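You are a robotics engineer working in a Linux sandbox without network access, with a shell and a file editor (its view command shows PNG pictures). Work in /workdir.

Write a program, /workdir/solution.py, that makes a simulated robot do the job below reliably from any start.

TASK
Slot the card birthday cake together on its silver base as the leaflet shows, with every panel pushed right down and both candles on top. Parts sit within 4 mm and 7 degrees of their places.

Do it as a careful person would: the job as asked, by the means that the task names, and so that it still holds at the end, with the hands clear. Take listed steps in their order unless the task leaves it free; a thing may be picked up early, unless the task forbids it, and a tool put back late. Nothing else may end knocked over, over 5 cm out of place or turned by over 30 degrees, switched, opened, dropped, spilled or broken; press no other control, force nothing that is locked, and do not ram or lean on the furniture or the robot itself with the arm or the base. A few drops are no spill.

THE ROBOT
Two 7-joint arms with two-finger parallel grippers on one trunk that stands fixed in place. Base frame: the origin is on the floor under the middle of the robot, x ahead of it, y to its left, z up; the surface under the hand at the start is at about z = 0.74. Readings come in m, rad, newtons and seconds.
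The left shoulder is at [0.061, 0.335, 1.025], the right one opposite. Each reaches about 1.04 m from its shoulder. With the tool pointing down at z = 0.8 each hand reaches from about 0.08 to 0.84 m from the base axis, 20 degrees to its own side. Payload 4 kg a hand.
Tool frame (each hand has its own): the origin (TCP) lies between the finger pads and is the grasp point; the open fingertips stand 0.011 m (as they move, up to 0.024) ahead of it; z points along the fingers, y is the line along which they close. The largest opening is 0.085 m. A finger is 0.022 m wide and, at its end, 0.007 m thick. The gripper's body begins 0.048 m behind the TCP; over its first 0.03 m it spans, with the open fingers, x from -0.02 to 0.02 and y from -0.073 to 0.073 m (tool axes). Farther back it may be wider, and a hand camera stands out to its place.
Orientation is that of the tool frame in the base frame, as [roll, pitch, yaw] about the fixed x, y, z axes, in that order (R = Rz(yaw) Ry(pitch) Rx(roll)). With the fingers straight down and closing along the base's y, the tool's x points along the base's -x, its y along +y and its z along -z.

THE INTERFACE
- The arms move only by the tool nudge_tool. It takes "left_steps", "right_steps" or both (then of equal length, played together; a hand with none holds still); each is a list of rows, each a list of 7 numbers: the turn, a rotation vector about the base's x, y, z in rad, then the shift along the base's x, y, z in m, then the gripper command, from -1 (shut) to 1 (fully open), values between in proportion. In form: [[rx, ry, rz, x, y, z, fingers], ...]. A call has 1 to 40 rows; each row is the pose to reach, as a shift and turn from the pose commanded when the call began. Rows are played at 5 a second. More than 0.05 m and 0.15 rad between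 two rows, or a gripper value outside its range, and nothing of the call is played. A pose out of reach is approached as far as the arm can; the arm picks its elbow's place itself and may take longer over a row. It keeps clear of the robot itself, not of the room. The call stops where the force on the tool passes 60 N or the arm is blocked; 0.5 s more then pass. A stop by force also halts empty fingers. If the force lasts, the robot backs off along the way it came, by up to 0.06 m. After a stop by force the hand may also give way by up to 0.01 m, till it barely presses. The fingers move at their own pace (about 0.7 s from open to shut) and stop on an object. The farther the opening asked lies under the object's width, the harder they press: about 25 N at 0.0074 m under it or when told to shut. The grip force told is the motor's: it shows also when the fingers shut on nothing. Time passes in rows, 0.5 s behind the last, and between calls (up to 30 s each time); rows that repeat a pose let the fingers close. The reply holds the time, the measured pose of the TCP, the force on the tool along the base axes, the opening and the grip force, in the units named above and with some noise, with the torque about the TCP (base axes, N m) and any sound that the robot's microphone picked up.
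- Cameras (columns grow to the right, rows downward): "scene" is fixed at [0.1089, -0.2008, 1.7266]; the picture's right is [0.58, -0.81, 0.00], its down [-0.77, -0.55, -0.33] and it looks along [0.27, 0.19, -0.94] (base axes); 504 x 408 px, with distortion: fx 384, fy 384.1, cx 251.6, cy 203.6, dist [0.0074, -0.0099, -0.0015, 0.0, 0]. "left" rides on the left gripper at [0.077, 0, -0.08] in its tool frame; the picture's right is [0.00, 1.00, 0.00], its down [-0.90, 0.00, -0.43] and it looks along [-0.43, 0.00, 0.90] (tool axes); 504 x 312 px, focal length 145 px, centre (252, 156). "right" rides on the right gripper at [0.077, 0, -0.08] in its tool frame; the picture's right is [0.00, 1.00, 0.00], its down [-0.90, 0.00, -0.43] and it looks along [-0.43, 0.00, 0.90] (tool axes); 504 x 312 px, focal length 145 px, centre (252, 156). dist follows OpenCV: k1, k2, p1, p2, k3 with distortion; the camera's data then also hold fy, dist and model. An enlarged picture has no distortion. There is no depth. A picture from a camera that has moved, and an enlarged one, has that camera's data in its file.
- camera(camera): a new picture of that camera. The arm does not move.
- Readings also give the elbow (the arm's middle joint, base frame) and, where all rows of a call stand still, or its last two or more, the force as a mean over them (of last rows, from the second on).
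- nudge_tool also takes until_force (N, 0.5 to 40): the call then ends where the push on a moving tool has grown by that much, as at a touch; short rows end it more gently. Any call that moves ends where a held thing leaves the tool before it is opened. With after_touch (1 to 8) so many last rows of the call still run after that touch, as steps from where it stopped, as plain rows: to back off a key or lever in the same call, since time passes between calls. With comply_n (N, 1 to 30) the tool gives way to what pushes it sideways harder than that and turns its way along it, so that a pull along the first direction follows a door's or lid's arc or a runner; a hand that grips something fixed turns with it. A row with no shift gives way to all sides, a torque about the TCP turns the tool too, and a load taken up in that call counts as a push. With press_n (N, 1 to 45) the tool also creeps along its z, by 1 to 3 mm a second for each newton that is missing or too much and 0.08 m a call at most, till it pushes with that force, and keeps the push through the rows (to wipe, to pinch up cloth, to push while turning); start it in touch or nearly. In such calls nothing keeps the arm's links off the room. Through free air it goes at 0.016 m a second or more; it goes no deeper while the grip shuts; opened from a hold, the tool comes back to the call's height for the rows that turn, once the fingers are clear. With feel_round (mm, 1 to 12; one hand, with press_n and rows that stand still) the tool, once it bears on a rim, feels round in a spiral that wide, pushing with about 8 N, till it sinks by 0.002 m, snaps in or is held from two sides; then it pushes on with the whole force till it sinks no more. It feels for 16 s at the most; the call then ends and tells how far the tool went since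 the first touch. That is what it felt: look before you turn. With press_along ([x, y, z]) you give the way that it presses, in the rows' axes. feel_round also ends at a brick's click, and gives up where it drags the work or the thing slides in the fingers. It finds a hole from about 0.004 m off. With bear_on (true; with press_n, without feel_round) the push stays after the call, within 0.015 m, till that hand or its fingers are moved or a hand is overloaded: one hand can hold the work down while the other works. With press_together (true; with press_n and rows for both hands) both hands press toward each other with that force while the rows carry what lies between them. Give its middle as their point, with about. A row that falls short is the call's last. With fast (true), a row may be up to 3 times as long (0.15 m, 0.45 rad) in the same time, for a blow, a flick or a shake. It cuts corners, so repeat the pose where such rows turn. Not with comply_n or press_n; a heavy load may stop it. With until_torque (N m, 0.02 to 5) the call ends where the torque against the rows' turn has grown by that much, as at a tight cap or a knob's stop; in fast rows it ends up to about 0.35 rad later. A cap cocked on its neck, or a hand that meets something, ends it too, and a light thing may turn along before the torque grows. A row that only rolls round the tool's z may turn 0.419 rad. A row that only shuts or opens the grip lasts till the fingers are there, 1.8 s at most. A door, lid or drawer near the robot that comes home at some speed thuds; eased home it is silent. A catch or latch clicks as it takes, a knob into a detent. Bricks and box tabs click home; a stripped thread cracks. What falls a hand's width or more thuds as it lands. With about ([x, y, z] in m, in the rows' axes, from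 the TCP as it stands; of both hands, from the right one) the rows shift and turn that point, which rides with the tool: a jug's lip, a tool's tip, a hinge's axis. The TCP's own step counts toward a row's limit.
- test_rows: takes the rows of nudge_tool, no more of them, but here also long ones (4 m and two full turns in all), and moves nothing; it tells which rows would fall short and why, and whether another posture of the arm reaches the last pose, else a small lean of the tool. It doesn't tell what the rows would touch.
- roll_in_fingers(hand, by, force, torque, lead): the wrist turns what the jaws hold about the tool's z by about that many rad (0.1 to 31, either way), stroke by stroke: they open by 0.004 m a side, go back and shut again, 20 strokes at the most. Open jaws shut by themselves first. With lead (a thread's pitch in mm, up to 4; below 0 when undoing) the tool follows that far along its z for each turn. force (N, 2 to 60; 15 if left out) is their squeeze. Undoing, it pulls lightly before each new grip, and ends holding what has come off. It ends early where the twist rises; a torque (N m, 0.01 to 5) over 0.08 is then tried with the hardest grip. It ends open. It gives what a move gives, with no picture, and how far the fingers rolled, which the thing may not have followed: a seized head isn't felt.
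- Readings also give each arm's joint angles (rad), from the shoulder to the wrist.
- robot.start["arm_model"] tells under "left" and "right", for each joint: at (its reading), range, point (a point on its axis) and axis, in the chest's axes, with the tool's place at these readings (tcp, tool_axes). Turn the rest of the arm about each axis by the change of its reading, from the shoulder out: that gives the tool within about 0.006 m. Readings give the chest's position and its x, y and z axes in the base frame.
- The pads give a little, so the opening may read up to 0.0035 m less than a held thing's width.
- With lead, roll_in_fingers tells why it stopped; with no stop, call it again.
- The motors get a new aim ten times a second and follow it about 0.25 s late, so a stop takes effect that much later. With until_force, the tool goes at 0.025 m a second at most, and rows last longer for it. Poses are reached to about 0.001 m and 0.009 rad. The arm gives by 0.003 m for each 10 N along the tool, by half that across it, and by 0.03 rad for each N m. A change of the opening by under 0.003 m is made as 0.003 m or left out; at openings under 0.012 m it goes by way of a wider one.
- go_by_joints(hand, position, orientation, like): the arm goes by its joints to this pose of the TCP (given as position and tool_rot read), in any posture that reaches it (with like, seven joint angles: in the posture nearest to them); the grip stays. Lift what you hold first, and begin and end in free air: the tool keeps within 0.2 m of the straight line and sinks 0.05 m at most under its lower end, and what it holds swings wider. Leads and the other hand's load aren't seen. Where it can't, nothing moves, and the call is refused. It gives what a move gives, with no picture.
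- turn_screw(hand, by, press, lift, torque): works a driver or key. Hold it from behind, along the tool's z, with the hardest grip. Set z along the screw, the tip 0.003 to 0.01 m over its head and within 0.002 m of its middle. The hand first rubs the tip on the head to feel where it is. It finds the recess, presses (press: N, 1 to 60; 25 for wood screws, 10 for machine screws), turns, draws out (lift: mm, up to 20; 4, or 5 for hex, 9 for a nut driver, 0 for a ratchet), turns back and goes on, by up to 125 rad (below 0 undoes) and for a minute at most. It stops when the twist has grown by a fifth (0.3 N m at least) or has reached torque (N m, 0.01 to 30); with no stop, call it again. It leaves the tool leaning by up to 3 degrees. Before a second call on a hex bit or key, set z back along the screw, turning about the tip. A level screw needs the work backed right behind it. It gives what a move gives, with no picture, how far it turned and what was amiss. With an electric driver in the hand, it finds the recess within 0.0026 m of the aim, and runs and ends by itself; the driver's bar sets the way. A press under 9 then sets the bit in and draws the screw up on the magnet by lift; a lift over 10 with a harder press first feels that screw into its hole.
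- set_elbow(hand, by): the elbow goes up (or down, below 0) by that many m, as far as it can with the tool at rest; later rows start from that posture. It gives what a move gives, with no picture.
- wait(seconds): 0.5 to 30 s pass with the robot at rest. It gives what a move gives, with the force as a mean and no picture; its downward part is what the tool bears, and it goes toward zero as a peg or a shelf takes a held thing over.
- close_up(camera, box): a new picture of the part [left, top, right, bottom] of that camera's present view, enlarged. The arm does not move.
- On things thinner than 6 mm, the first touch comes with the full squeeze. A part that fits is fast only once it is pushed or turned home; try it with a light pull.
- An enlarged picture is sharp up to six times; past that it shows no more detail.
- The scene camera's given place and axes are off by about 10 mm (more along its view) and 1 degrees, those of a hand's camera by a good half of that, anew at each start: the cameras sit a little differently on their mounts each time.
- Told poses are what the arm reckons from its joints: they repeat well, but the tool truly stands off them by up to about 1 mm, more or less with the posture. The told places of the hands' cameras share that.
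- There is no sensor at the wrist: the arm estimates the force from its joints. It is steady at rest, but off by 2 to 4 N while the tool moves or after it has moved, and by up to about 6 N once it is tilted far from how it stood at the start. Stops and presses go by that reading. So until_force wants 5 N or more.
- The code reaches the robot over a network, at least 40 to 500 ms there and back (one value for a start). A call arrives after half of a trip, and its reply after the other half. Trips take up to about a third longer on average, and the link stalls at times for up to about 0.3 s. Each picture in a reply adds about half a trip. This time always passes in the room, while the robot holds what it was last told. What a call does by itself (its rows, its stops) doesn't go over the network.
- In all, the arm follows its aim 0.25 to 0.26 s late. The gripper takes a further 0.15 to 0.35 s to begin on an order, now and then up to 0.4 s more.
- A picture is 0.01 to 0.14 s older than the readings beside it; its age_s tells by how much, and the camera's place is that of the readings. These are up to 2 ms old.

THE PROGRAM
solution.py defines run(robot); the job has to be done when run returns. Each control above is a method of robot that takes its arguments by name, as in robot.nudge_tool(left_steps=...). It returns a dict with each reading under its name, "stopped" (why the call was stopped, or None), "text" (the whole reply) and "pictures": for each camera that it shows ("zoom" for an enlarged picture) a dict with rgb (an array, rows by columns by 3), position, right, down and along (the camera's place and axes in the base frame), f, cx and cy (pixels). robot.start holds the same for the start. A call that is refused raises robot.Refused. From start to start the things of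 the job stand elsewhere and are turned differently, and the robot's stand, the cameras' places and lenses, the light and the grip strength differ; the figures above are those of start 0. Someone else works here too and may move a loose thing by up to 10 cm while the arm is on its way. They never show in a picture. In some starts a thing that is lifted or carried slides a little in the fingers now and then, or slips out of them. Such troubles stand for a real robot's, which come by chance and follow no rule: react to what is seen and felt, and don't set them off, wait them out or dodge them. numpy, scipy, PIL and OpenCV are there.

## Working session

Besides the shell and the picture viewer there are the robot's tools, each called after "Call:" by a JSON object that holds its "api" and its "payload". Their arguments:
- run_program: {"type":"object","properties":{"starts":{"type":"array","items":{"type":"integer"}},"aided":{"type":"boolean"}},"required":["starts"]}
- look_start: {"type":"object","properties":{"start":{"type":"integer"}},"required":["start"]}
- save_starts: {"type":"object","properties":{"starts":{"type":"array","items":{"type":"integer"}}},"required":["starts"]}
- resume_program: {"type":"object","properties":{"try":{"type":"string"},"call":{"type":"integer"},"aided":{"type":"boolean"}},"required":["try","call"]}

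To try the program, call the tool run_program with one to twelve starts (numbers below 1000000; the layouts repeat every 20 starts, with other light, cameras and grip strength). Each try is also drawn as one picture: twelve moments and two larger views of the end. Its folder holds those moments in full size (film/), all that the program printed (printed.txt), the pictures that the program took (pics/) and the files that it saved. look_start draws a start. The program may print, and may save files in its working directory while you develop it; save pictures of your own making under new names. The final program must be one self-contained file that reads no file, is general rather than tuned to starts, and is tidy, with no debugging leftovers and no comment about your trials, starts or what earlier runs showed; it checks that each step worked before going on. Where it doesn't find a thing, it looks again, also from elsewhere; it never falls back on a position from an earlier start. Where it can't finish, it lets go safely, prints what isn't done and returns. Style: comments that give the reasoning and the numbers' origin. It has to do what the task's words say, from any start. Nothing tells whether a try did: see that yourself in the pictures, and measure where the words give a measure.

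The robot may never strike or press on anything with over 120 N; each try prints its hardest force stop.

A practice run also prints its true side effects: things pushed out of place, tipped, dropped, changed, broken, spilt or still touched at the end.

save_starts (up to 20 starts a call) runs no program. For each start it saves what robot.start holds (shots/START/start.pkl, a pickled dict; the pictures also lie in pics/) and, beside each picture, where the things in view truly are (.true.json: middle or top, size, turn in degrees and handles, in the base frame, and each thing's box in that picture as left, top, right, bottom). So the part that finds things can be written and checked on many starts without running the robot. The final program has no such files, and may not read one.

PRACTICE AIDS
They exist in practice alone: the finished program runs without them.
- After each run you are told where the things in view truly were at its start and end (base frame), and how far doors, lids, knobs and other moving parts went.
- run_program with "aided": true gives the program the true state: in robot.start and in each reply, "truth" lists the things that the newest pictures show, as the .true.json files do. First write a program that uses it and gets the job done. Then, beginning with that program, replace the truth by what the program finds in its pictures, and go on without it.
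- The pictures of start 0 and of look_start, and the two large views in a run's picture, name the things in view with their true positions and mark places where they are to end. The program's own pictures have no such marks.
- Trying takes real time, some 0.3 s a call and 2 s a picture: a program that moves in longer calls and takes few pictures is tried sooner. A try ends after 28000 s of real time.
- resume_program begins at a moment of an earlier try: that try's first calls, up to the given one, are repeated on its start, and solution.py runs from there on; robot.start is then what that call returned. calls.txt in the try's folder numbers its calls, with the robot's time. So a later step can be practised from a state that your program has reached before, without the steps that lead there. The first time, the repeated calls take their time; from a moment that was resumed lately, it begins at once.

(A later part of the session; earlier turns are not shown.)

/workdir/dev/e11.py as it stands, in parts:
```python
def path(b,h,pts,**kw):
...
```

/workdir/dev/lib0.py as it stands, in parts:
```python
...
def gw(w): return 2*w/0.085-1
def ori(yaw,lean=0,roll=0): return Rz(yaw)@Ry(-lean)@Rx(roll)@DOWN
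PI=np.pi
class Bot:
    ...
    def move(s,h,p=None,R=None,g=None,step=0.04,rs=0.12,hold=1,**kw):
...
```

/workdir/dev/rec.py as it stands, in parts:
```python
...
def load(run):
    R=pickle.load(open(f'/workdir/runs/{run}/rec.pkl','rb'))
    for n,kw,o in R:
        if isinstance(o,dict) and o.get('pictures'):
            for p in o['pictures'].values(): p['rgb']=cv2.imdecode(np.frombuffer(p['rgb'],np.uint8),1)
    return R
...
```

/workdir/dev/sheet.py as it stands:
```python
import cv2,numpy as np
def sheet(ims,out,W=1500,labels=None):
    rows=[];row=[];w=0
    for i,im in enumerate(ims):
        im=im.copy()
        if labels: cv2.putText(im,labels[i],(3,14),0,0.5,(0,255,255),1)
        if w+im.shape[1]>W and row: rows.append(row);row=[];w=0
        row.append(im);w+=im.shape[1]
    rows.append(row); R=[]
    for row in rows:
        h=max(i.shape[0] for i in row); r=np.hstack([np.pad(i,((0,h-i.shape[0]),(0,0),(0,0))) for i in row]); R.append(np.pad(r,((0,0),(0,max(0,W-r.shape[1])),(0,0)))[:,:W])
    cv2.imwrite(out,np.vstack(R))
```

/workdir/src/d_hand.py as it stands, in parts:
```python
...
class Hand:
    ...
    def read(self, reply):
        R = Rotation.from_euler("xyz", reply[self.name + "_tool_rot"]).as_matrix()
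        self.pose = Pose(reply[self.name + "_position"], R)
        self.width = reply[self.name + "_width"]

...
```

```bash
cd /workdir && for s in 2 30 11 24; do echo == $s; cat runs/015_start$s/log.txt | grep -v -E ' (over|down|clear) ' | head -70; done
```

```text
== 2
9.5 shut ([-0.0, 0.0, -39.0], 0) 0.0024 25.9 None
11.1 lift ([-1.0, -1.0, -52.0], 0) 0.0024 26.6 None
12.6 up ([-0.0, -1.0, -58.0], 0) 0.0024 26.8 None
14.4 out ([0.0, 0.0, -58.0], 0) 0.0024 26.8 None
16.4 stay ([0.0, 0.0, -58.0], 0) 0.0024 26.4 None
18.1 back ([-0.0, -1.0, -58.0], 0) 0.0024 26.7 None
19.5 low ([-0.0, 0.0, -57.0], 0) 0.0024 26.1 None
20.9 put ([-0.0, 0.0, -58.0], 1) 0.0024 26.4 None
22.3 open ([-3.0, 0.0, -58.0], 3) 0.022 0.0 None
27.6 shut ([1.0, -0.0, -38.0], 1) 0.0024 26.4 None
29.2 lift ([0.0, -1.0, -39.0], 0) 0.0024 25.6 None
30.5 up ([0.0, 0.0, -38.0], 0) 0.0024 27.0 None
32.3 out ([-0.0, -0.0, -38.0], 0) 0.0024 26.3 None
34.3 stay ([-0.0, 0.0, -39.0], 0) 0.0024 26.5 None
36.1 back ([0.0, -1.0, -39.0], 0) 0.0024 26.3 None
37.4 low ([0.0, -0.0, -39.0], 0) 0.0024 26.4 None
39.2 put ([-0.0, -0.0, -39.0], 1) 0.0024 26.8 None
41.0 open ([2.0, -1.0, -51.0], 1) 0.022 0.2 None
46.3 shut ([-1.0, 0.0, -39.0], 0) 0.0024 26.3 None
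47.9 lift ([-0.0, 0.0, -39.0], 0) 0.0024 26.5 None
49.3 up ([-0.0, 0.0, -39.0], 0) 0.0024 26.6 None
51.0 out ([-0.0, 1.0, -39.0], 0) 0.0024 26.3 None
53.0 stay ([-0.0, 1.0, -39.0], 0) 0.0024 26.6 None
54.8 back ([0.0, 1.0, -38.0], 0) 0.0024 26.6 None
56.2 low ([0.0, 1.0, -38.0], 0) 0.0024 26.2 None
57.9 put ([-0.0, 0.0, -39.0], 0) 0.0024 26.5 None
60.4 open ([-5.0, 0.0, -39.0], 6) 0.022 0.0 None
65.8 shut ([0.0, 0.0, -39.0], 1) 0.0024 26.8 None
67.4 lift ([0.0, -0.0, -39.0], 0) 0.0024 26.1 None
68.8 up ([-0.0, -0.0, -39.0], 0) 0.0024 26.7 None
70.8 out ([0.0, 0.0, -39.0], 0) 0.0024 26.3 None
72.7 stay ([0.0, 0.0, -39.0], 0) 0.0024 26.2 None
74.5 back ([-0.0, -0.0, -39.0], 0) 0.0024 25.7 None
75.9 low ([0.0, -1.0, -38.0], 0) 0.0024 26.6 None
77.7 put ([0.0, 0.0, -39.0], 1) 0.0024 26.6 None
79.9 open ([5.0, 0.0, -39.0], 6) 0.022 0.1 None
fell
== 30
8.6 shut ([-1.0, 0.0, -39.0], 0) 0.0024 15.4 None
10.2 lift ([-0.0, 0.0, -39.0], 0) 0.0024 15.9 None
11.7 up ([-0.0, 0.0, -38.0], 0) 0.0024 15.7 None
13.7 out ([-0.0, 0.0, -39.0], 0) 0.0024 16.1 None
15.7 stay ([-0.0, 0.0, -39.0], 0) 0.0024 15.8 None
17.5 back ([-1.0, -0.0, -39.0], 0) 0.0024 15.3 None
18.9 low ([-0.0, -0.0, -39.0], 0) 0.0024 15.5 None
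20.8 put ([-1.0, -0.0, -39.0], 0) 0.0024 15.8 None
22.4 open ([-3.0, -0.0, -39.0], 2) 0.022 0.0 None
27.9 shut ([-0.0, 0.0, -39.0], 1) 0.0024 16.0 None
29.5 lift ([0.0, 0.0, -39.0], 0) 0.0024 15.9 None
31.0 up ([0.0, 0.0, -43.0], 0) 0.0024 15.5 None
32.8 out ([0.0, 0.0, -43.0], 0) 0.0024 15.5 None
34.8 stay ([-1.0, 0.0, -43.0], 0) 0.0024 16.0 None
36.8 back ([-0.0, -0.0, -42.0], 0) 0.0024 16.0 None
38.2 low ([-0.0, 1.0, -42.0], 0) 0.0024 15.2 None
40.0 put ([-1.0, -0.0, -43.0], 1) 0.0024 16.1 None
42.0 open ([-2.0, 1.0, -55.0], 2) 0.022 0.1 None
47.7 shut ([-0.0, 0.0, -38.0], 1) 0.0024 15.5 None
49.4 lift ([-1.0, -0.0, -39.0], 0) 0.0024 15.4 None
50.8 up ([-1.0, 0.0, -39.0], 0) 0.0024 15.5 None
52.6 out ([-1.0, -1.0, -39.0], 0) 0.0024 15.7 None
54.6 stay ([-1.0, -0.0, -39.0], 0) 0.0024 15.6 None
56.5 back ([-0.0, -1.0, -38.0], 0) 0.0024 15.6 None
58.0 low ([-1.0, 0.0, -39.0], 0) 0.0024 16.0 None
59.8 put ([-1.0, -0.0, -39.0], 1) 0.0024 15.8 None
61.8 open ([0.0, -1.0, -51.0], 0) 0.022 0.0 None
67.5 shut ([0.0, -0.0, -39.0], 0) 0.0024 15.7 None
69.2 lift ([0.0, -0.0, -38.0], 0) 0.0024 15.6 None
70.7 up ([-0.0, -0.0, -38.0], 0) 0.0024 15.2 None
72.5 out ([-1.0, -1.0, -39.0], 0) 0.0024 15.8 None
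74.6 stay ([-1.0, 0.0, -39.0], 0) 0.0024 15.6 None
76.6 back ([0.0, -0.0, -38.0], 0) 0.0024 15.8 None
78.0 low ([-1.0, 0.0, -38.0], 0) 0.0024 15.5 None
79.8 put ([-1.0, -1.0, -38.0], 0) 0.0024 15.6 None
81.2 open ([-2.0, -0.0, -39.0], 1) 0.022 0.2 None
86.8 shut ([-0.0, 0.0, -39.0], 1) 0.0024 15.3 None
88.4 lift ([0.0, 0.0, -38.0], 0) 0.0024 15.8 None
89.8 up ([0.0, -0.0, -38.0], 0) 0.0024 15.6 None
91.8 out ([0.0, 0.0, -38.0], 0) 0.0024 15.8 None
93.8 stay ([0.0, -0.0, -38.0], 0) 0.0024 16.1 None
95.8 back ([0.0, 0.0, -39.0], 0) 0.0024 15.0 None
97.3 low ([0.0, -0.0, -38.0], 0) 0.0024 15.6 None
99.1 put ([-0.0, -0.0, -38.0], 1) 0.0024 15.5 None
100.7 open ([-0.0, -0.0, -39.0], 1) 0.022 0.2 None
106.3 shut ([-1.0, 0.0, -39.0], 0) 0.0024 15.2 None
107.9 lift ([0.0, -0.0, -38.0], 0) 0.0024 15.9 None
109.3 up ([-0.0, 0.0, -39.0], 0) 0.0024 16.0 None
111.1 out ([-0.0, 0.0, -38.0], 0) 0.0024 15.6 None
113.1 stay ([0.0, 0.0, -39.0], 0) 0.0024 15.8 None
115.1 back ([0.0, 1.0, -38.0], 0) 0.0024 15.7 None
116.6 low ([0.0, 0.0, -38.0], 0) 0.0024 15.7 None
118.4 put ([-1.0, 0.0, -38.0], 1) 0.0024 15.5 None
120.4 open ([2.0, 0.0, -50.0], 3) 0.022 0.1 None
126.1 shut ([-0.0, -0.0, -39.0], 1) 0.0024 15.8 None
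127.7 lift ([-1.0, 0.0, -38.0], 0) 0.0024 15.3 None
129.2 up ([0.0, 0.0, -38.0], 0) 0.0024 15.1 None
131.2 out ([-0.0, -1.0, -38.0], 0) 0.0024 15.6 None
133.2 stay ([-0.0, 0.0, -39.0], 0) 0.0024 15.6 None
135.1 back ([-0.0, -0.0, -38.0], 0) 0.0024 15.5 None
136.6 low ([-0.0, -1.0, -39.0], 0) 0.0024 16.1 None
138.3 put ([-1.0, -0.0, -39.0], 1) 0.0024 15.5 None
140.2 open ([-6.0, -1.0, -39.0], 6) 0.022 0.0 None
fell
== 11
9.7 shut ([-0.0, -1.0, -39.0], 0) 0.0023 23.5 None
11.3 lift ([1.0, -0.0, -39.0], 0) 0.0023 23.8 None
12.8 up ([0.0, 0.0, -39.0], 0) 0.0023 23.8 None
14.8 out ([-0.0, 0.0, -39.0], 0) 0.0023 23.4 None
16.9 stay ([-0.0, -0.0, -39.0], 0) 0.0023 23.5 None
18.7 back ([-0.0, -0.0, -38.0], 0) 0.0023 23.3 None
20.2 low ([-0.0, -0.0, -39.0], 0) 0.0023 23.4 None
22.1 put ([-1.0, -0.0, -39.0], 1) 0.0023 23.9 None
24.4 open ([-6.0, -0.0, -39.0], 6) 0.022 0.0 None
fell
== 24
8.0 shut ([-0.0, 0.0, -38.0], 0) 0.0024 38.3 None
9.3 lift ([-0.0, 0.0, -38.0], 0) 0.0024 38.3 None
10.5 up ([0.0, -0.0, -38.0], 0) 0.0024 38.0 None
12.1 out ([1.0, 0.0, -38.0], 0) 0.0024 37.6 None
13.9 stay ([1.0, 0.0, -38.0], 0) 0.0024 38.3 None
15.4 back ([0.0, 0.0, -38.0], 0) 0.0024 38.2 None
16.6 low ([0.0, 0.0, -38.0], 0) 0.0024 37.9 None
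18.2 put ([-0.0, 1.0, -39.0], 0) 0.0024 37.8 None
19.8 open ([6.0, 1.0, -38.0], 6) 0.0219 0.0 None
fell
```

```bash
cd /workdir && ls view pics old | head -60; ls runs/00[2-9]_start1/ | grep -i -E "leaf|png" | head -40
```

```text
old:
a_head.py
b_see.py
c_parts.py

pics:

view:
a.png
b.png
r_lp_1.png
r_mp_0.png
r_tp_0.png
r_tp_1.png
r_tp_2.png
scenes0.png
scenes1.png
base0.png
base1.png
cream0.png
cream1.png
film.png
leaf0.pkl
leaf0.png
leaf1.pkl
leaf1.png
pink0.png
pink1.png
film.png
l00.png
l01.png
l02.png
l03.png
l10.png
l11.png
l12.png
l13.png
l20.png
l21.png
leaf0.pkl
leaf0.png
b0.png
b1.png
b2.png
b3.png
film.png
lp_0.png
lp_1.png
lp_2.png
lp_own0.png
lp_own1.png
mp_0.png
mp_1.png
mp_2.png
mp_own0.png
mp_own1.png
tp_0.png
```

```bash
cd /workdir && ls runs/00[2-4]_start1/leaf*.png; python -c "
import sys,glob,cv2; sys.path.insert(0,'dev')
from sheet import sheet
fs=sorted(glob.glob('runs/00[2-4]_start1/leaf*.png')); print(fs)
sheet([cv2.resize(cv2.imread(f),None,fx=1.5,fy=1.5,interpolation=cv2.INTER_CUBIC) for f in fs],'view/a.png',W=1512)"
```

```text
runs/002_start1/leaf0.png
runs/002_start1/leaf1.png
runs/003_start1/leaf0.png
['runs/002_start1/leaf0.png', 'runs/002_start1/leaf1.png', 'runs/003_start1/leaf0.png']
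```

View /workdir/view/a.png

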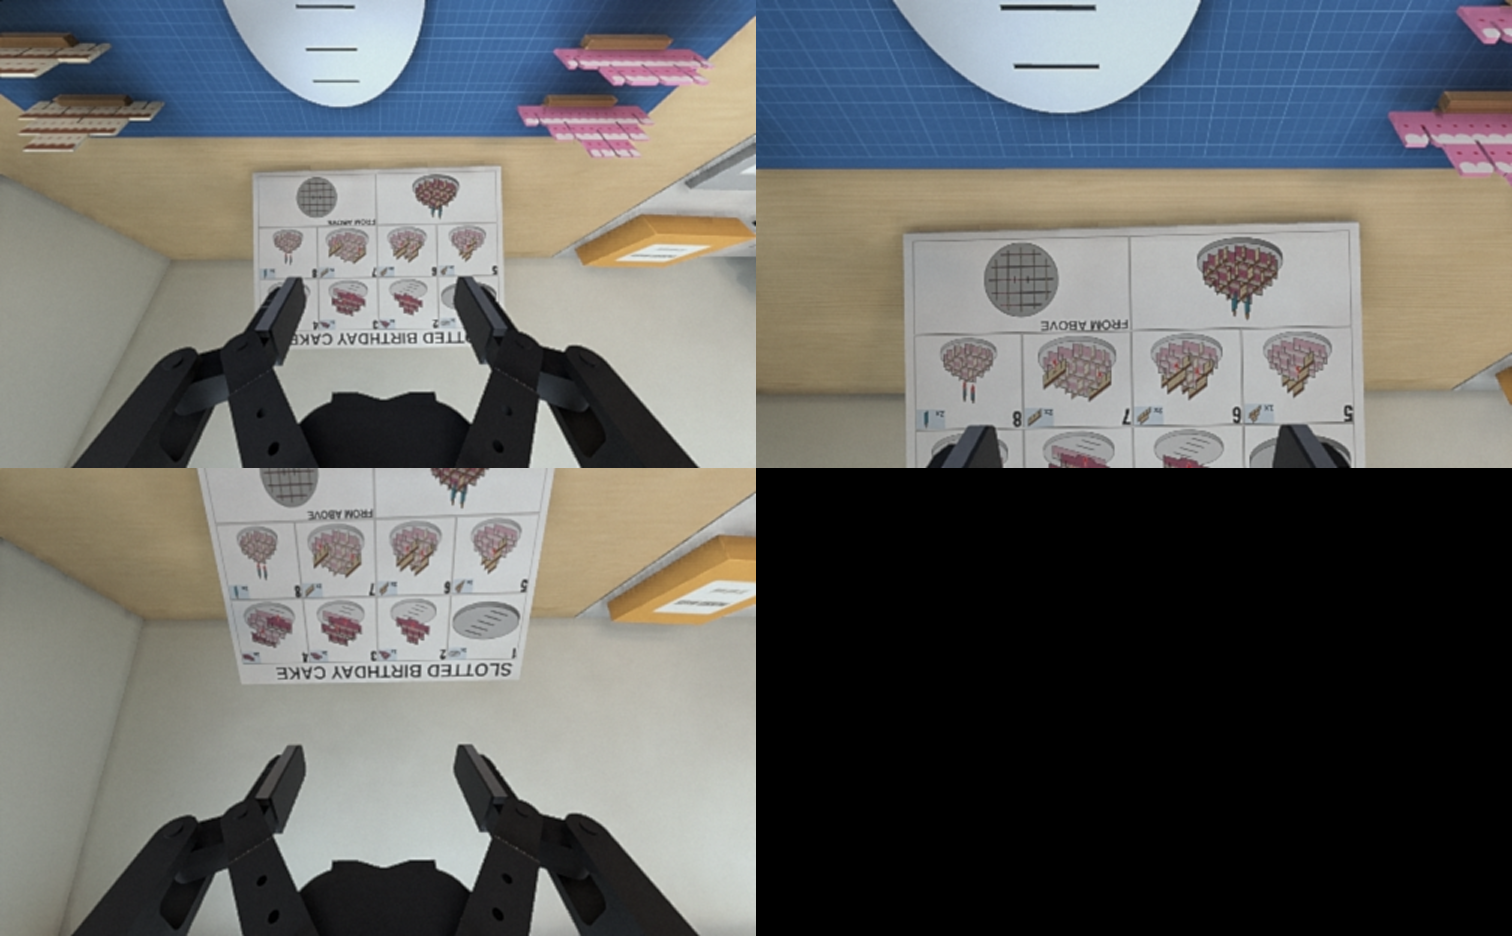

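```bash
cd /workdir && cat > dev/e13.py <<'EOF'
def run(robot):
    b=Bot(robot); b.v=False
    def card():
        t=[t for t in b.last['truth'] if t['name'].startswith('tall pink')]
        return (np.array(t[0]['centre']),t[0]['tilt']) if t else (np.zeros(3),99)
    c=card()[0]
    p=np.array([c[0],c[1],1.0])
    o=robot.go_by_joints(hand='left',position=p.tolist(),orientation=Rot.from_matrix(ori(PI/2)).as_euler('xyz').tolist(),like=[0,0.3,0,1.6,0,1.3,1.57]); b.last=o; b.p['left']=p; b.R['left']=ori(PI/2)
    f=open('log.txt','w')
    def mv(tag,p=None,**k):
        o=b.move('left',p,**k); t,tilt=card(); r=(t-o['left_position'])*1e3
        print(o['clock'],tag,np.round(r).tolist(),tilt,o['left_width'],o['left_grasp_force'],o['stopped'],file=f,flush=True)
        return o['left_width']>0.001
    g=np.r_[c[:2],0.847-0.034+0.024]
    mv('over',g+[0,0,.06],g=gw(0.022))
    for cycle in range(14):
        mv('down',g); mv('shut',g=-1,hold=0)
        if not mv('lift',g+[0,0,.02],step=.008): return
        if not mv('up',g+[0,0,.125],step=.045,hold=0): return
        if not mv('out',g+[0,-.28,.125],step=.045): return
        if cycle==0: g=g+[.02,-.12,0]
        if not mv('back',g+[0,0,.125],step=.045,hold=4): return
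        if not mv('low',g+[0,0,.04],step=.045): return
        t=card()[0]
        mv('put',b.p['left']+[0,0,.799-t[2]],step=0.012)
        mv('open',g=gw(0.013),hold=0)
        if card()[1]>30: return
EOF
cat dev/lib0.py dev/e13.py > solution.py
```

```text
(no output)
```

Call:
{"api": "run_program", "payload": {"starts": [2,30,11,24,28,41,42,43], "aided": true}}

```text
start 2: the program ran to its end; ended at 227 s after 128 calls; force stops 0; side effects: cake pink2 is still touched; picture: runs/016_start2/film.png
truly, at the start (base frame, m): low pink card panel middle [0.328, 0.305, 0.771], turned -90.0 degrees; medium pink card panel middle [0.497, 0.305, 0.785], turned -90.0 degrees; tall pink card panel middle [0.553, 0.305, 0.798], turned -90.0 degrees; medium pink card panel middle [0.441, 0.305, 0.785], turned -90.0 degrees; low pink card panel middle [0.384, 0.305, 0.771], turned -90.0 degrees; low cream card panel middle [0.384, -0.275, 0.767], turned -90.0 degrees; medium cream card panel middle [0.44, -0.275, 0.781], turned -90.0 degrees; tall cream card panel middle [0.552, -0.275, 0.794], turned -90.0 degrees; medium cream card panel middle [0.496, -0.275, 0.781], turned -90.0 degrees; low cream card panel middle [0.328, -0.275, 0.767], turned -90.0 degrees; card candle middle [0.325, 0.055, 0.777], turned -90.0 degrees; card candle middle [0.325, -0.025, 0.777], turned -90.0 degrees; slotted silver base middle [0.465, 0.015, 0.756], turned -90.0 degrees; blue project board middle [0.44, 0.015, 0.751], turned -90.0 degrees; birthday cake leaflet middle [0.751, -0.096, 0.873], turned -83.0 degrees
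truly, at the end (base frame, m): low pink card panel middle [0.328, 0.305, 0.771], turned -90.0 degrees; medium pink card panel middle [0.496, 0.305, 0.785], turned -90.0 degrees; tall pink card panel middle [0.576, 0.186, 0.798], turned -90.0 degrees; medium pink card panel middle [0.44, 0.305, 0.785], turned -90.0 degrees; low pink card panel middle [0.384, 0.305, 0.771], turned -90.0 degrees; low cream card panel middle [0.384, -0.275, 0.767], turned -90.0 degrees; medium cream card panel middle [0.44, -0.275, 0.781], turned -90.0 degrees; tall cream card panel middle [0.552, -0.275, 0.794], turned -90.0 degrees; medium cream card panel middle [0.496, -0.275, 0.781], turned -90.0 degrees; low cream card panel middle [0.328, -0.275, 0.767], turned -90.0 degrees; card candle middle [0.325, 0.055, 0.777], turned -90.0 degrees; card candle middle [0.325, -0.025, 0.777], turned -90.0 degrees; slotted silver base middle [0.465, 0.015, 0.756], turned -90.0 degrees; blue project board middle [0.44, 0.015, 0.751], turned -90.0 degrees; birthday cake leaflet middle [0.751, -0.096, 0.873], turned -83.0 degrees

start 30: the program ran to its end; ended at 230 s after 128 calls; force stops 0; side effects: cake pink2 is still touched; picture: runs/016_start30/film.png
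truly, at the start (base frame, m): low pink card panel middle [0.428, 0.255, 0.771], turned -90.0 degrees; medium pink card panel middle [0.597, 0.255, 0.785], turned -90.0 degrees; tall pink card panel middle [0.653, 0.255, 0.798], turned -90.0 degrees; medium pink card panel middle [0.541, 0.255, 0.785], turned -90.0 degrees; low pink card panel middle [0.484, 0.255, 0.771], turned -90.0 degrees; low cream card panel middle [0.484, -0.325, 0.767], turned -90.0 degrees; medium cream card panel middle [0.54, -0.325, 0.781], turned -90.0 degrees; tall cream card panel middle [0.652, -0.325, 0.794], turned -90.0 degrees; medium cream card panel middle [0.596, -0.325, 0.781], turned -90.0 degrees; low cream card panel middle [0.428, -0.325, 0.767], turned -90.0 degrees; card candle middle [0.425, 0.005, 0.777], turned -90.0 degrees; card candle middle [0.425, -0.075, 0.777], turned -90.0 degrees; slotted silver base middle [0.565, -0.035, 0.756], turned -90.0 degrees; blue project board middle [0.54, -0.035, 0.751], turned -90.0 degrees
truly, at the end (base frame, m): low pink card panel middle [0.428, 0.255, 0.771], turned -90.0 degrees; medium pink card panel middle [0.597, 0.255, 0.785], turned -90.0 degrees; tall pink card panel middle [0.673, 0.132, 0.798], turned -90.0 degrees; medium pink card panel middle [0.541, 0.255, 0.785], turned -90.0 degrees; low pink card panel middle [0.484, 0.255, 0.771], turned -90.0 degrees; low cream card panel middle [0.484, -0.325, 0.767], turned -90.0 degrees; medium cream card panel middle [0.54, -0.325, 0.781], turned -90.0 degrees; tall cream card panel middle [0.652, -0.325, 0.794], turned -90.0 degrees; medium cream card panel middle [0.596, -0.325, 0.781], turned -90.0 degrees; low cream card panel middle [0.428, -0.325, 0.767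], turned -90.0 degrees; card candle middle [0.425, 0.005, 0.777], turned -90.0 degrees; card candle middle [0.425, -0.075, 0.777], turned -90.0 degrees; slotted silver base middle [0.565, -0.035, 0.756], turned -90.0 degrees; blue project board middle [0.54, -0.035, 0.751], turned -90.0 degrees; birthday cake leaflet middle [0.859, -0.118, 0.873], turned -78.0 degrees
STOP None ['left hand out of reach, approached as far as the arm can: row 4 (row 4: joint 4 at its end (1 is at the shoulder); short by 0.027 m and 0.0 rad)']
STOP None ['left hand out of reach, approached as far as the arm can: row 4 (row 4: joint 4 at its end (1 is at the shoulder); short by 0.024 m and 0.0 rad)']
STOP None ['left hand out of reach, approached as far as the arm can: row 4 (row 4: joint 4 at its end (1 is at the shoulder); short by 0.021 m and 0.0 rad)']
STOP None ['left hand out of reach, approached as far as the arm can: row 4 (row 4: joint 4 at its end (1 is at the shoulder); short by 0.018 m and 0.0 rad)']
STOP None ['left hand out of reach, approached as far as the arm can: row 4 (row 4: joint 4 at its end (1 is at the shoulder); short by 0.017 m and 0.0 rad)']
STOP None ['left hand out of reach, approached as far as the arm can: row 4 (row 4: joint 4 at its end (1 is at the shoulder); short by 0.013 m and 0.0 rad)']
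STOP None ['left hand out of reach, approached as far as the arm can: row 4 (row 4: joint 4 at its end (1 is at the shoulder); short by 0.009 m and 0.0 rad)']
STOP None ['left hand out of reach, approached as far as the arm can: row 4 (row 4: joint 4 at its end (1 is at the shoulder); short by 0.007 m and 0.0 rad)']
STOP None ['left hand out of reach, approached as far as the arm can: row 4 (row 4: joint 4 at its end (1 is at the shoulder); short by 0.006 m and 0.0 rad)']
STOP None ['left hand out of reach, approached as far as the arm can: row 5 (row 5: joint 4 at its end (1 is at the shoulder); short by 0.041 m and 0.0 rad)']
STOP None ['left hand out of reach, approached as far as the arm can: row 5 (row 5: joint 4 at its end (1 is at the shoulder); short by 0.038 m and 0.0 rad)']
STOP None ['left hand out of reach, approached as far as the arm can: row 5 (row 5: joint 4 at its end (1 is at the shoulder); short by 0.036 m and 0.0 rad)']
STOP None ['left hand out of reach, approached as far as the arm can: row 5 (row 5: joint 4 at its end (1 is at the shoulder); short by 0.031 m and 0.0 rad)']

start 11: the program ran to its end; ended at 253 s after 128 calls; force stops 0; side effects: cake pink2 is still touched; picture: runs/016_start11/film.png
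truly, at the start (base frame, m): low pink card panel middle [0.328, 0.205, 0.771], turned -90.0 degrees; medium pink card panel middle [0.497, 0.205, 0.785], turned -90.0 degrees; tall pink card panel middle [0.553, 0.205, 0.798], turned -90.0 degrees; medium pink card panel middle [0.441, 0.205, 0.785], turned -90.0 degrees; low pink card panel middle [0.384, 0.205, 0.771], turned -90.0 degrees; low cream card panel middle [0.384, -0.375, 0.767], turned -90.0 degrees; medium cream card panel middle [0.44, -0.375, 0.781], turned -90.0 degrees; tall cream card panel middle [0.552, -0.375, 0.794], turned -90.0 degrees; medium cream card panel middle [0.496, -0.375, 0.781], turned -90.0 degrees; low cream card panel middle [0.328, -0.375, 0.767], turned -90.0 degrees; card candle middle [0.325, -0.045, 0.777], turned -90.0 degrees; card candle middle [0.325, -0.125, 0.777], turned -90.0 degrees; slotted silver base middle [0.465, -0.085, 0.756], turned -90.0 degrees; blue project board middle [0.44, -0.085, 0.751], turned -90.0 degrees; birthday cake leaflet middle [0.765, -0.023, 0.873], turned -76.0 degrees
truly, at the end (base frame, m): low pink card panel middle [0.328, 0.205, 0.771], turned -90.0 degrees; medium pink card panel middle [0.497, 0.205, 0.785], turned -90.0 degrees; tall pink card panel middle [0.572, 0.082, 0.798], turned -90.0 degrees; medium pink card panel middle [0.441, 0.205, 0.785], turned -90.0 degrees; low pink card panel middle [0.384, 0.205, 0.771], turned -90.0 degrees; low cream card panel middle [0.384, -0.375, 0.767], turned -90.0 degrees; medium cream card panel middle [0.44, -0.375, 0.781], turned -90.0 degrees; tall cream card panel middle [0.552, -0.375, 0.794], turned -90.0 degrees; medium cream card panel middle [0.496, -0.375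, 0.781], turned -90.0 degrees; low cream card panel middle [0.328, -0.375, 0.767], turned -90.0 degrees; card candle middle [0.325, -0.045, 0.777], turned -90.0 degrees; card candle middle [0.325, -0.125, 0.777], turned -90.0 degrees; birthday cake leaflet middle [0.765, -0.023, 0.873], turned -76.0 degrees; slotted silver base middle [0.465, -0.085, 0.756], turned -90.0 degrees; blue project board middle [0.44, -0.085, 0.751], turned -90.0 degrees
STOP None ['left hand out of reach, approached as far as the arm can: row 6 (row 6: joint 4 at its end (1 is at the shoulder); short by 0.017 m and 0.0 rad)']
STOP None ['left hand out of reach, approached as far as the arm can: row 6 (row 6: joint 4 at its end (1 is at the shoulder); short by 0.015 m and 0.0 rad)']
STOP None ['left hand out of reach, approached as far as the arm can: row 6 (row 6: joint 4 at its end (1 is at the shoulder); short by 0.012 m and 0.0 rad)']
STOP None ['left hand out of reach, approached as far as the arm can: row 6 (row 6: joint 4 at its end (1 is at the shoulder); short by 0.011 m and 0.0 rad)']
STOP None ['left hand out of reach, approached as far as the arm can: row 6 (row 6: joint 4 at its end (1 is at the shoulder); short by 0.01 m and 0.0 rad)']
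STOP None ['left hand out of reach, approached as far as the arm can: row 6 (row 6: joint 4 at its end (1 is at the shoulder); short by 0.007 m and 0.0 rad)']
STOP None ['left hand out of reach, approached as far as the arm can: row 6 (row 6: joint 4 at its end (1 is at the shoulder); short by 0.005 m and 0.0 rad)']
STOP None ['left hand out of reach, approached as far as the arm can: row 7 (row 7: joint 4 at its end (1 is at the shoulder); short by 0.041 m and 0.0 rad)']
STOP None ['left hand out of reach, approached as far as the arm can: row 7 (row 7: joint 4 at its end (1 is at the shoulder); short by 0.04 m and 0.0 rad)']
STOP None ['left hand out of reach, approached as far as the arm can: row 7 (row 7: joint 4 at its end (1 is at the shoulder); short by 0.038 m and 0.0 rad)']
STOP None ['left hand out of reach, approached as far as the arm can: row 7 (row 7: joint 4 at its end (1 is at the shoulder); short by 0.037 m and 0.0 rad)']
STOP None ['left hand out of reach, approached as far as the arm can: row 7 (row 7: joint 4 at its end (1 is at the shoulder); short by 0.035 m and 0.0 rad)']
STOP None ['left hand out of reach, approached as far as the arm can: row 7 (row 7: joint 4 at its end (1 is at the shoulder); short by 0.031 m and 0.0 rad)']

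start 24: the program ran to its end; ended at 204 s after 128 calls; force stops 0; side effects: cake pink2 is still touched; picture: runs/016_start24/film.png
truly, at the start (base frame, m): low pink card panel middle [0.278, 0.355, 0.771], turned -90.0 degrees; medium pink card panel middle [0.447, 0.355, 0.785], turned -90.0 degrees; tall pink card panel middle [0.503, 0.355, 0.798], turned -90.0 degrees; medium pink card panel middle [0.391, 0.355, 0.785], turned -90.0 degrees; low pink card panel middle [0.334, 0.355, 0.771], turned -90.0 degrees; low cream card panel middle [0.334, -0.225, 0.767], turned -90.0 degrees; medium cream card panel middle [0.39, -0.225, 0.781], turned -90.0 degrees; tall cream card panel middle [0.502, -0.225, 0.794], turned -90.0 degrees; medium cream card panel middle [0.446, -0.225, 0.781], turned -90.0 degrees; low cream card panel middle [0.278, -0.225, 0.767], turned -90.0 degrees; card candle middle [0.275, 0.105, 0.777], turned -90.0 degrees; card candle middle [0.275, 0.025, 0.777], turned -90.0 degrees; birthday cake leaflet middle [0.684, 0.133, 0.873], turned -90.0 degrees; slotted silver base middle [0.415, 0.065, 0.756], turned -90.0 degrees; blue project board middle [0.39, 0.065, 0.751], turned -90.0 degrees
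truly, at the end (base frame, m): low pink card panel middle [0.278, 0.355, 0.771], turned -90.0 degrees; medium pink card panel middle [0.447, 0.355, 0.785], turned -90.0 degrees; tall pink card panel middle [0.526, 0.235, 0.798], turned -90.0 degrees; medium pink card panel middle [0.391, 0.355, 0.785], turned -90.0 degrees; low pink card panel middle [0.334, 0.355, 0.771], turned -90.0 degrees; low cream card panel middle [0.334, -0.225, 0.767], turned -90.0 degrees; medium cream card panel middle [0.39, -0.225, 0.781], turned -90.0 degrees; tall cream card panel middle [0.502, -0.225, 0.794], turned -90.0 degrees; medium cream card panel middle [0.446, -0.225, 0.781], turned -90.0 degrees; low cream card panel middle [0.278, -0.225, 0.767], turned -90.0 degrees; card candle middle [0.275, 0.105, 0.777], turned -90.0 degrees; card candle middle [0.275, 0.025, 0.777], turned -90.0 degrees; birthday cake leaflet middle [0.684, 0.133, 0.873], turned -90.0 degrees; slotted silver base middle [0.415, 0.065, 0.756], turned -90.0 degrees; blue project board middle [0.39, 0.065, 0.751], turned -90.0 degrees

start 28: the program ran to its end; ended at 220 s after 128 calls; force stops 0; side effects: cake pink2 is still touched; picture: runs/016_start28/film.png
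truly, at the start (base frame, m): low pink card panel middle [0.428, 0.305, 0.771], turned -90.0 degrees; medium pink card panel middle [0.597, 0.305, 0.785], turned -90.0 degrees; tall pink card panel middle [0.653, 0.305, 0.798], turned -90.0 degrees; medium pink card panel middle [0.541, 0.305, 0.785], turned -90.0 degrees; low pink card panel middle [0.484, 0.305, 0.771], turned -90.0 degrees; low cream card panel middle [0.484, -0.275, 0.767], turned -90.0 degrees; medium cream card panel middle [0.54, -0.275, 0.781], turned -90.0 degrees; tall cream card panel middle [0.652, -0.275, 0.794], turned -90.0 degrees; medium cream card panel middle [0.596, -0.275, 0.781], turned -90.0 degrees; low cream card panel middle [0.428, -0.275, 0.767], turned -90.0 degrees; card candle middle [0.425, 0.055, 0.777], turned -90.0 degrees; card candle middle [0.425, -0.025, 0.777], turned -90.0 degrees; slotted silver base middle [0.565, 0.015, 0.756], turned -90.0 degrees; blue project board middle [0.54, 0.015, 0.751], turned -90.0 degrees
truly, at the end (base frame, m): low pink card panel middle [0.428, 0.305, 0.771], turned -90.0 degrees; medium pink card panel middle [0.596, 0.305, 0.785], turned -90.0 degrees; tall pink card panel middle [0.672, 0.185, 0.798], turned -90.0 degrees; medium pink card panel middle [0.54, 0.305, 0.785], turned -90.0 degrees; low pink card panel middle [0.484, 0.305, 0.771], turned -90.0 degrees; low cream card panel middle [0.484, -0.275, 0.767], turned -90.0 degrees; medium cream card panel middle [0.54, -0.275, 0.781], turned -90.0 degrees; tall cream card panel middle [0.652, -0.275, 0.794], turned -90.0 degrees; medium cream card panel middle [0.596, -0.275, 0.781], turned -90.0 degrees; low cream card panel middle [0.428, -0.275, 0.767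], turned -90.0 degrees; card candle middle [0.425, 0.055, 0.777], turned -90.0 degrees; card candle middle [0.425, -0.025, 0.777], turned -90.0 degrees; slotted silver base middle [0.565, 0.015, 0.756], turned -90.0 degrees; birthday cake leaflet middle [0.817, 0.012, 0.873], turned -90.0 degrees; blue project board middle [0.54, 0.015, 0.751], turned -90.0 degrees
STOP None ['left hand out of reach, approached as far as the arm can: row 5 (row 5: joint 4 at its end (1 is at the shoulder); short by 0.017 m and 0.0 rad)']
STOP None ['left hand out of reach, approached as far as the arm can: row 5 (row 5: joint 4 at its end (1 is at the shoulder); short by 0.016 m and 0.0 rad)']
STOP None ['left hand out of reach, approached as far as the arm can: row 5 (row 5: joint 4 at its end (1 is at the shoulder); short by 0.011 m and 0.0 rad)']
STOP None ['left hand out of reach, approached as far as the arm can: row 5 (row 5: joint 4 at its end (1 is at the shoulder); short by 0.008 m and 0.0 rad)']
STOP None ['left hand out of reach, approached as far as the arm can: row 5 (row 5: joint 4 at its end (1 is at the shoulder); short by 0.006 m and 0.0 rad)']
STOP None ['left hand out of reach, approached as far as the arm can: row 6 (row 6: joint 4 at its end (1 is at the shoulder); short by 0.041 m and 0.0 rad)']
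STOP None ['left hand out of reach, approached as far as the arm can: row 6 (row 6: joint 4 at its end (1 is at the shoulder); short by 0.039 m and 0.0 rad)']
STOP None ['left hand out of reach, approached as far as the arm can: row 6 (row 6: joint 4 at its end (1 is at the shoulder); short by 0.036 m and 0.0 rad)']
STOP None ['left hand out of reach, approached as far as the arm can: row 6 (row 6: joint 4 at its end (1 is at the shoulder); short by 0.033 m and 0.0 rad)']
STOP None ['left hand out of reach, approached as far as the arm can: row 6 (row 6: joint 4 at its end (1 is at the shoulder); short by 0.029 m and 0.0 rad)']
STOP None ['left hand out of reach, approached as far as the arm can: row 6 (row 6: joint 4 at its end (1 is at the shoulder); short by 0.027 m and 0.0 rad)']
STOP None ['left hand out of reach, approached as far as the arm can: row 6 (row 6: joint 4 at its end (1 is at the shoulder); short by 0.024 m and 0.0 rad)']
STOP None ['left hand out of reach, approached as far as the arm can: row 6 (row 6: joint 4 at its end (1 is at the shoulder); short by 0.021 m and 0.0 rad)']

start 41: the program ran to its end; ended at 141 s after 80 calls; force stops 0; side effects: none; picture: runs/016_start41/film.png
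truly, at the start (base frame, m): low pink card panel middle [0.328, 0.305, 0.771], turned -90.0 degrees; medium pink card panel middle [0.497, 0.305, 0.785], turned -90.0 degrees; tall pink card panel middle [0.553, 0.305, 0.798], turned -90.0 degrees; medium pink card panel middle [0.441, 0.305, 0.785], turned -90.0 degrees; low pink card panel middle [0.384, 0.305, 0.771], turned -90.0 degrees; low cream card panel middle [0.384, -0.275, 0.767], turned -90.0 degrees; medium cream card panel middle [0.44, -0.275, 0.781], turned -90.0 degrees; tall cream card panel middle [0.552, -0.275, 0.794], turned -90.0 degrees; medium cream card panel middle [0.496, -0.275, 0.781], turned -90.0 degrees; low cream card panel middle [0.328, -0.275, 0.767], turned -90.0 degrees; card candle middle [0.325, 0.055, 0.777], turned -90.0 degrees; card candle middle [0.325, -0.025, 0.777], turned -90.0 degrees; slotted silver base middle [0.465, 0.015, 0.756], turned -90.0 degrees; blue project board middle [0.44, 0.015, 0.751], turned -90.0 degrees; birthday cake leaflet middle [0.76, 0.061, 0.873], turned -88.0 degrees
truly, at the end (base frame, m): low pink card panel middle [0.328, 0.305, 0.771], turned -90.0 degrees; medium pink card panel middle [0.497, 0.305, 0.785], turned -90.0 degrees; tall pink card panel middle [0.524, 0.144, 0.751], turned -89.0 degrees; medium pink card panel middle [0.441, 0.305, 0.785], turned -90.0 degrees; low pink card panel middle [0.384, 0.305, 0.771], turned -90.0 degrees; low cream card panel middle [0.384, -0.275, 0.767], turned -90.0 degrees; medium cream card panel middle [0.44, -0.275, 0.781], turned -90.0 degrees; tall cream card panel middle [0.552, -0.275, 0.794], turned -90.0 degrees; medium cream card panel middle [0.496, -0.275, 0.781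], turned -90.0 degrees; low cream card panel middle [0.328, -0.275, 0.767], turned -90.0 degrees; card candle middle [0.325, 0.055, 0.777], turned -90.0 degrees; card candle middle [0.325, -0.025, 0.777], turned -90.0 degrees; birthday cake leaflet middle [0.76, 0.061, 0.873], turned -88.0 degrees; slotted silver base middle [0.465, 0.015, 0.756], turned -90.0 degrees; blue project board middle [0.44, 0.015, 0.751], turned -90.0 degrees
STOP stopped in row 9 (left hand): the held thing left the tool; the commanded pose is now the measured one []

start 42: the program ran to its end; ended at 218 s after 128 calls; force stops 0; side effects: cake pink2 is still touched; picture: runs/016_start42/film.png
truly, at the start (base frame, m): low pink card panel middle [0.328, 0.305, 0.771], turned -90.0 degrees; medium pink card panel middle [0.497, 0.305, 0.785], turned -90.0 degrees; tall pink card panel middle [0.553, 0.305, 0.798], turned -90.0 degrees; medium pink card panel middle [0.441, 0.305, 0.785], turned -90.0 degrees; low pink card panel middle [0.384, 0.305, 0.771], turned -90.0 degrees; low cream card panel middle [0.384, -0.275, 0.767], turned -90.0 degrees; medium cream card panel middle [0.44, -0.275, 0.781], turned -90.0 degrees; tall cream card panel middle [0.552, -0.275, 0.794], turned -90.0 degrees; medium cream card panel middle [0.496, -0.275, 0.781], turned -90.0 degrees; low cream card panel middle [0.328, -0.275, 0.767], turned -90.0 degrees; card candle middle [0.325, 0.055, 0.777], turned -90.0 degrees; card candle middle [0.325, -0.025, 0.777], turned -90.0 degrees; birthday cake leaflet middle [0.751, -0.097, 0.873], turned -83.0 degrees; slotted silver base middle [0.465, 0.015, 0.756], turned -90.0 degrees; blue project board middle [0.44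, 0.015, 0.751], turned -90.0 degrees
truly, at the end (base frame, m): low pink card panel middle [0.328, 0.305, 0.771], turned -90.0 degrees; medium pink card panel middle [0.497, 0.305, 0.785], turned -90.0 degrees; tall pink card panel middle [0.57, 0.185, 0.798], turned -90.0 degrees; medium pink card panel middle [0.441, 0.305, 0.785], turned -90.0 degrees; low pink card panel middle [0.384, 0.305, 0.771], turned -90.0 degrees; low cream card panel middle [0.384, -0.275, 0.767], turned -90.0 degrees; medium cream card panel middle [0.44, -0.275, 0.781], turned -90.0 degrees; tall cream card panel middle [0.552, -0.275, 0.794], turned -90.0 degrees; medium cream card panel middle [0.496, -0.275, 0.781], turned -90.0 degrees; low cream card panel middle [0.328, -0.275, 0.767], turned -90.0 degrees; card candle middle [0.325, 0.055, 0.777], turned -90.0 degrees; card candle middle [0.325, -0.025, 0.777], turned -90.0 degrees; slotted silver base middle [0.465, 0.015, 0.756], turned -90.0 degrees; blue project board middle [0.44, 0.015, 0.751], turned -90.0 degrees; birthday cake leaflet middle [0.751, -0.097, 0.873], turned -83.0 degrees

start 43: the program ran to its end; ended at 252 s after 128 calls; force stops 0; side effects: cake pink2 is still touched; picture: runs/016_start43/film.png
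truly, at the start (base frame, m): low pink card panel middle [0.328, 0.305, 0.771], turned -90.0 degrees; medium pink card panel middle [0.497, 0.305, 0.785], turned -90.0 degrees; tall pink card panel middle [0.553, 0.305, 0.798], turned -90.0 degrees; medium pink card panel middle [0.441, 0.305, 0.785], turned -90.0 degrees; low pink card panel middle [0.384, 0.305, 0.771], turned -90.0 degrees; low cream card panel middle [0.384, -0.275, 0.767], turned -90.0 degrees; medium cream card panel middle [0.44, -0.275, 0.781], turned -90.0 degrees; tall cream card panel middle [0.552, -0.275, 0.794], turned -90.0 degrees; medium cream card panel middle [0.496, -0.275, 0.781], turned -90.0 degrees; low cream card panel middle [0.328, -0.275, 0.767], turned -90.0 degrees; card candle middle [0.325, 0.055, 0.777], turned -90.0 degrees; card candle middle [0.325, -0.025, 0.777], turned -90.0 degrees; birthday cake leaflet middle [0.747, -0.069, 0.873], turned -98.0 degrees; slotted silver base middle [0.465, 0.015, 0.756], turned -90.0 degrees; blue project board middle [0.44, 0.015, 0.751], turned -90.0 degrees
truly, at the end (base frame, m): low pink card panel middle [0.328, 0.305, 0.771], turned -90.0 degrees; medium pink card panel middle [0.497, 0.305, 0.785], turned -90.0 degrees; tall pink card panel middle [0.576, 0.186, 0.798], turned -90.0 degrees; medium pink card panel middle [0.441, 0.305, 0.785], turned -90.0 degrees; low pink card panel middle [0.384, 0.305, 0.771], turned -90.0 degrees; low cream card panel middle [0.384, -0.275, 0.767], turned -90.0 degrees; medium cream card panel middle [0.44, -0.275, 0.781], turned -90.0 degrees; tall cream card panel middle [0.552, -0.275, 0.794], turned -90.0 degrees; medium cream card panel middle [0.496, -0.275, 0.781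], turned -90.0 degrees; low cream card panel middle [0.328, -0.275, 0.767], turned -90.0 degrees; card candle middle [0.325, 0.055, 0.777], turned -90.0 degrees; card candle middle [0.325, -0.025, 0.777], turned -90.0 degrees; slotted silver base middle [0.465, 0.015, 0.756], turned -90.0 degrees; blue project board middle [0.44, 0.015, 0.751], turned -90.0 degrees; birthday cake leaflet middle [0.747, -0.069, 0.873], turned -98.0 degrees
```

```bash
cd /workdir && python - <<'EOF'
import re,glob
for d in sorted(glob.glob('runs/016_*')):
    prev=None; print(d, end=' ')
    L=open(d+'/log.txt').read().strip().split('\n'); print(sum(' shut ' in l for l in L),'lifts')
    for l in L:
        m=re.match(r'(\S+) (\w+) \[(.*?)\] (\S+) (.*)',l); tag=m.group(2); r=[float(v) for v in m.group(3).split(',')]
        if tag in('lift','up','out','back','low') and prev and abs(r[2]-prev[2])>2: print('    ',tag,'slid',prev[2]-r[2],'tilt',m.group(4),m.group(5)[:60])
        prev=r
EOF
```

```text
runs/016_start11 14 lifts
     low slid 5.0 tilt 0 0.0023 23.4 None
     up slid 5.0 tilt 1 0.0023 23.8 None
     out slid 4.0 tilt 1 0.0023 23.3 None
     back slid 5.0 tilt 2 0.0023 23.8 None
runs/016_start2 14 lifts
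     back slid 4.0 tilt 0 0.0024 26.1 None
     lift slid 5.0 tilt 0 0.0024 26.6 None
runs/016_start24 14 lifts
     up slid 5.0 tilt 0 0.0024 38.5 None
     back slid 12.0 tilt 0 0.0024 38.1 None
     lift slid 20.0 tilt 0 0.0024 37.8 None
     lift slid 16.0 tilt 0 0.0024 38.2 None
     out slid 5.0 tilt 0 0.0024 37.9 None
runs/016_start28 14 lifts
     back slid 6.0 tilt 1 0.0025 28.5 None
     lift slid 20.0 tilt 1 0.0025 28.5 None
runs/016_start30 14 lifts
     lift slid 20.0 tilt 3 0.0024 16.3 None
runs/016_start41 9 lifts
     back slid 6.0 tilt 1 0.0023 33.3 None
     up slid 4.0 tilt 0 0.0023 33.6 None
     back slid 8.0 tilt 0 0.0023 33.6 None
     back slid 165.0 tilt 90 0.0 31.6 stopped in row 9 (left hand): the held thing left t
runs/016_start42 14 lifts
     up slid 5.0 tilt 0 0.0024 34.7 None
     up slid 6.0 tilt 0 0.0024 34.3 None
     out slid 7.0 tilt 2 0.0024 34.1 None
runs/016_start43 14 lifts
```

```bash
cd /workdir && tail -3 runs/016_start41/calls.txt | cut -c1-300; ls runs/016_start41/film runs/016_start41/pics | head -30; python - <<'EOF'
import pickle
R=pickle.load(open('runs/014_start2/rec.pkl','rb'))
for t in R[99][2]['truth']:
    if 'pink' in t['name'] or 'board' in t['name']: print(t)
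EOF
cat dev/kin.py
```

```text
78 136.2 s nudge_tool
79 138.6 s nudge_tool
80 140.8 s nudge_tool
runs/016_start41/film:
00_0s.png
01_12s.png
02_24s.png
03_36s.png
04_48s.png
05_60s.png
06_79s.png
07_91s.png
08_103s.png
09_117s.png
10_133s.png
11_141s.png

runs/016_start41/pics:
000_left.json
000_left.png
000_right.json
000_right.png
000_scene.json
000_scene.png
{'name': 'low pink card panel', 'centre': [0.328, 0.305, 0.771], 'size': [0.092, 0.002, 0.043], 'yaw': -90.0, 'tilt': 0, 'foot_top_z': [0.75, 0.793]}
{'name': 'medium pink card panel', 'centre': [0.496, 0.012, 0.788], 'size': [0.135, 0.002, 0.071], 'yaw': -90.0, 'tilt': 0, 'foot_top_z': [0.753, 0.824]}
{'name': 'tall pink card panel', 'centre': [0.466, 0.012, 0.801], 'size': [0.148, 0.002, 0.097], 'yaw': -91.0, 'tilt': 0, 'foot_top_z': [0.753, 0.85]}
{'name': 'medium pink card panel', 'centre': [0.481, 0.133, 0.759], 'size': [0.135, 0.002, 0.071], 'yaw': -137.0, 'tilt': 84, 'foot_top_z': [0.749, 0.769]}
{'name': 'low pink card panel', 'centre': [0.384, 0.305, 0.771], 'size': [0.092, 0.002, 0.043], 'yaw': -90.0, 'tilt': 0, 'foot_top_z': [0.75, 0.793]}
{'name': 'blue project board', 'centre': [0.44, 0.015, 0.751], 'size': [0.8, 0.32, 0.022], 'yaw': -90.0, 'tilt': 0, 'foot_top_z': [0.74, 0.762]}
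import sys; sys.path.insert(0,'dev')
from lib0 import *
from scipy.optimize import least_squares
am=pickle.load(open('shots/5/start.pkl','rb'))['arm_model']
CH=np.array([0,0,1.0249])
def fk(h,q,all=False):
    m=am[h]; R=np.eye(3); t=np.zeros(3); pts=[]
    for i in range(7):
        a=np.array(m['axis'][i]); a=a/np.linalg.norm(a); p=np.array(m['point'][i])
        pts.append(R@p+t+CH)
        Q=Rot.from_rotvec(a*(q[i]-m['at'][i])).as_matrix()
        t=t+R@(p-Q@p); R=R@Q
    out=R@m['tcp']+t+CH, R@np.array(m['tool_axes']).T
    return (*out,pts) if all else out
def ik(h,p,R,q0,cost):
    def f(q):
        a,A=fk(h,q); return np.r_[(a-p)*1e3,Rot.from_matrix(A@R.T).as_rotvec()*300,cost(q)]
    return least_squares(f,q0).x
if __name__=='__main__':
    for P,lean in (([0.278,-0.34,0.797],0),([0.278,-0.37,0.797],0.29),([0.328,-0.33,0.797],0),([0.334,-0.33,0.797],0),([0.275,-0.075,0.802],0)):
        for sw in (-1.2,-0.6,0,0.6,1.2):
            R=ori(-1.5*PI,lean)
            q=ik('right',np.array(P),R,[sw*0.8,0.5,sw,2.3,-sw*.7,0.7,-1.2],lambda q:[q[2]-sw])
            print(P,lean,sw,q.round(2),fk('right',q,1)[2][3].round(3))
```

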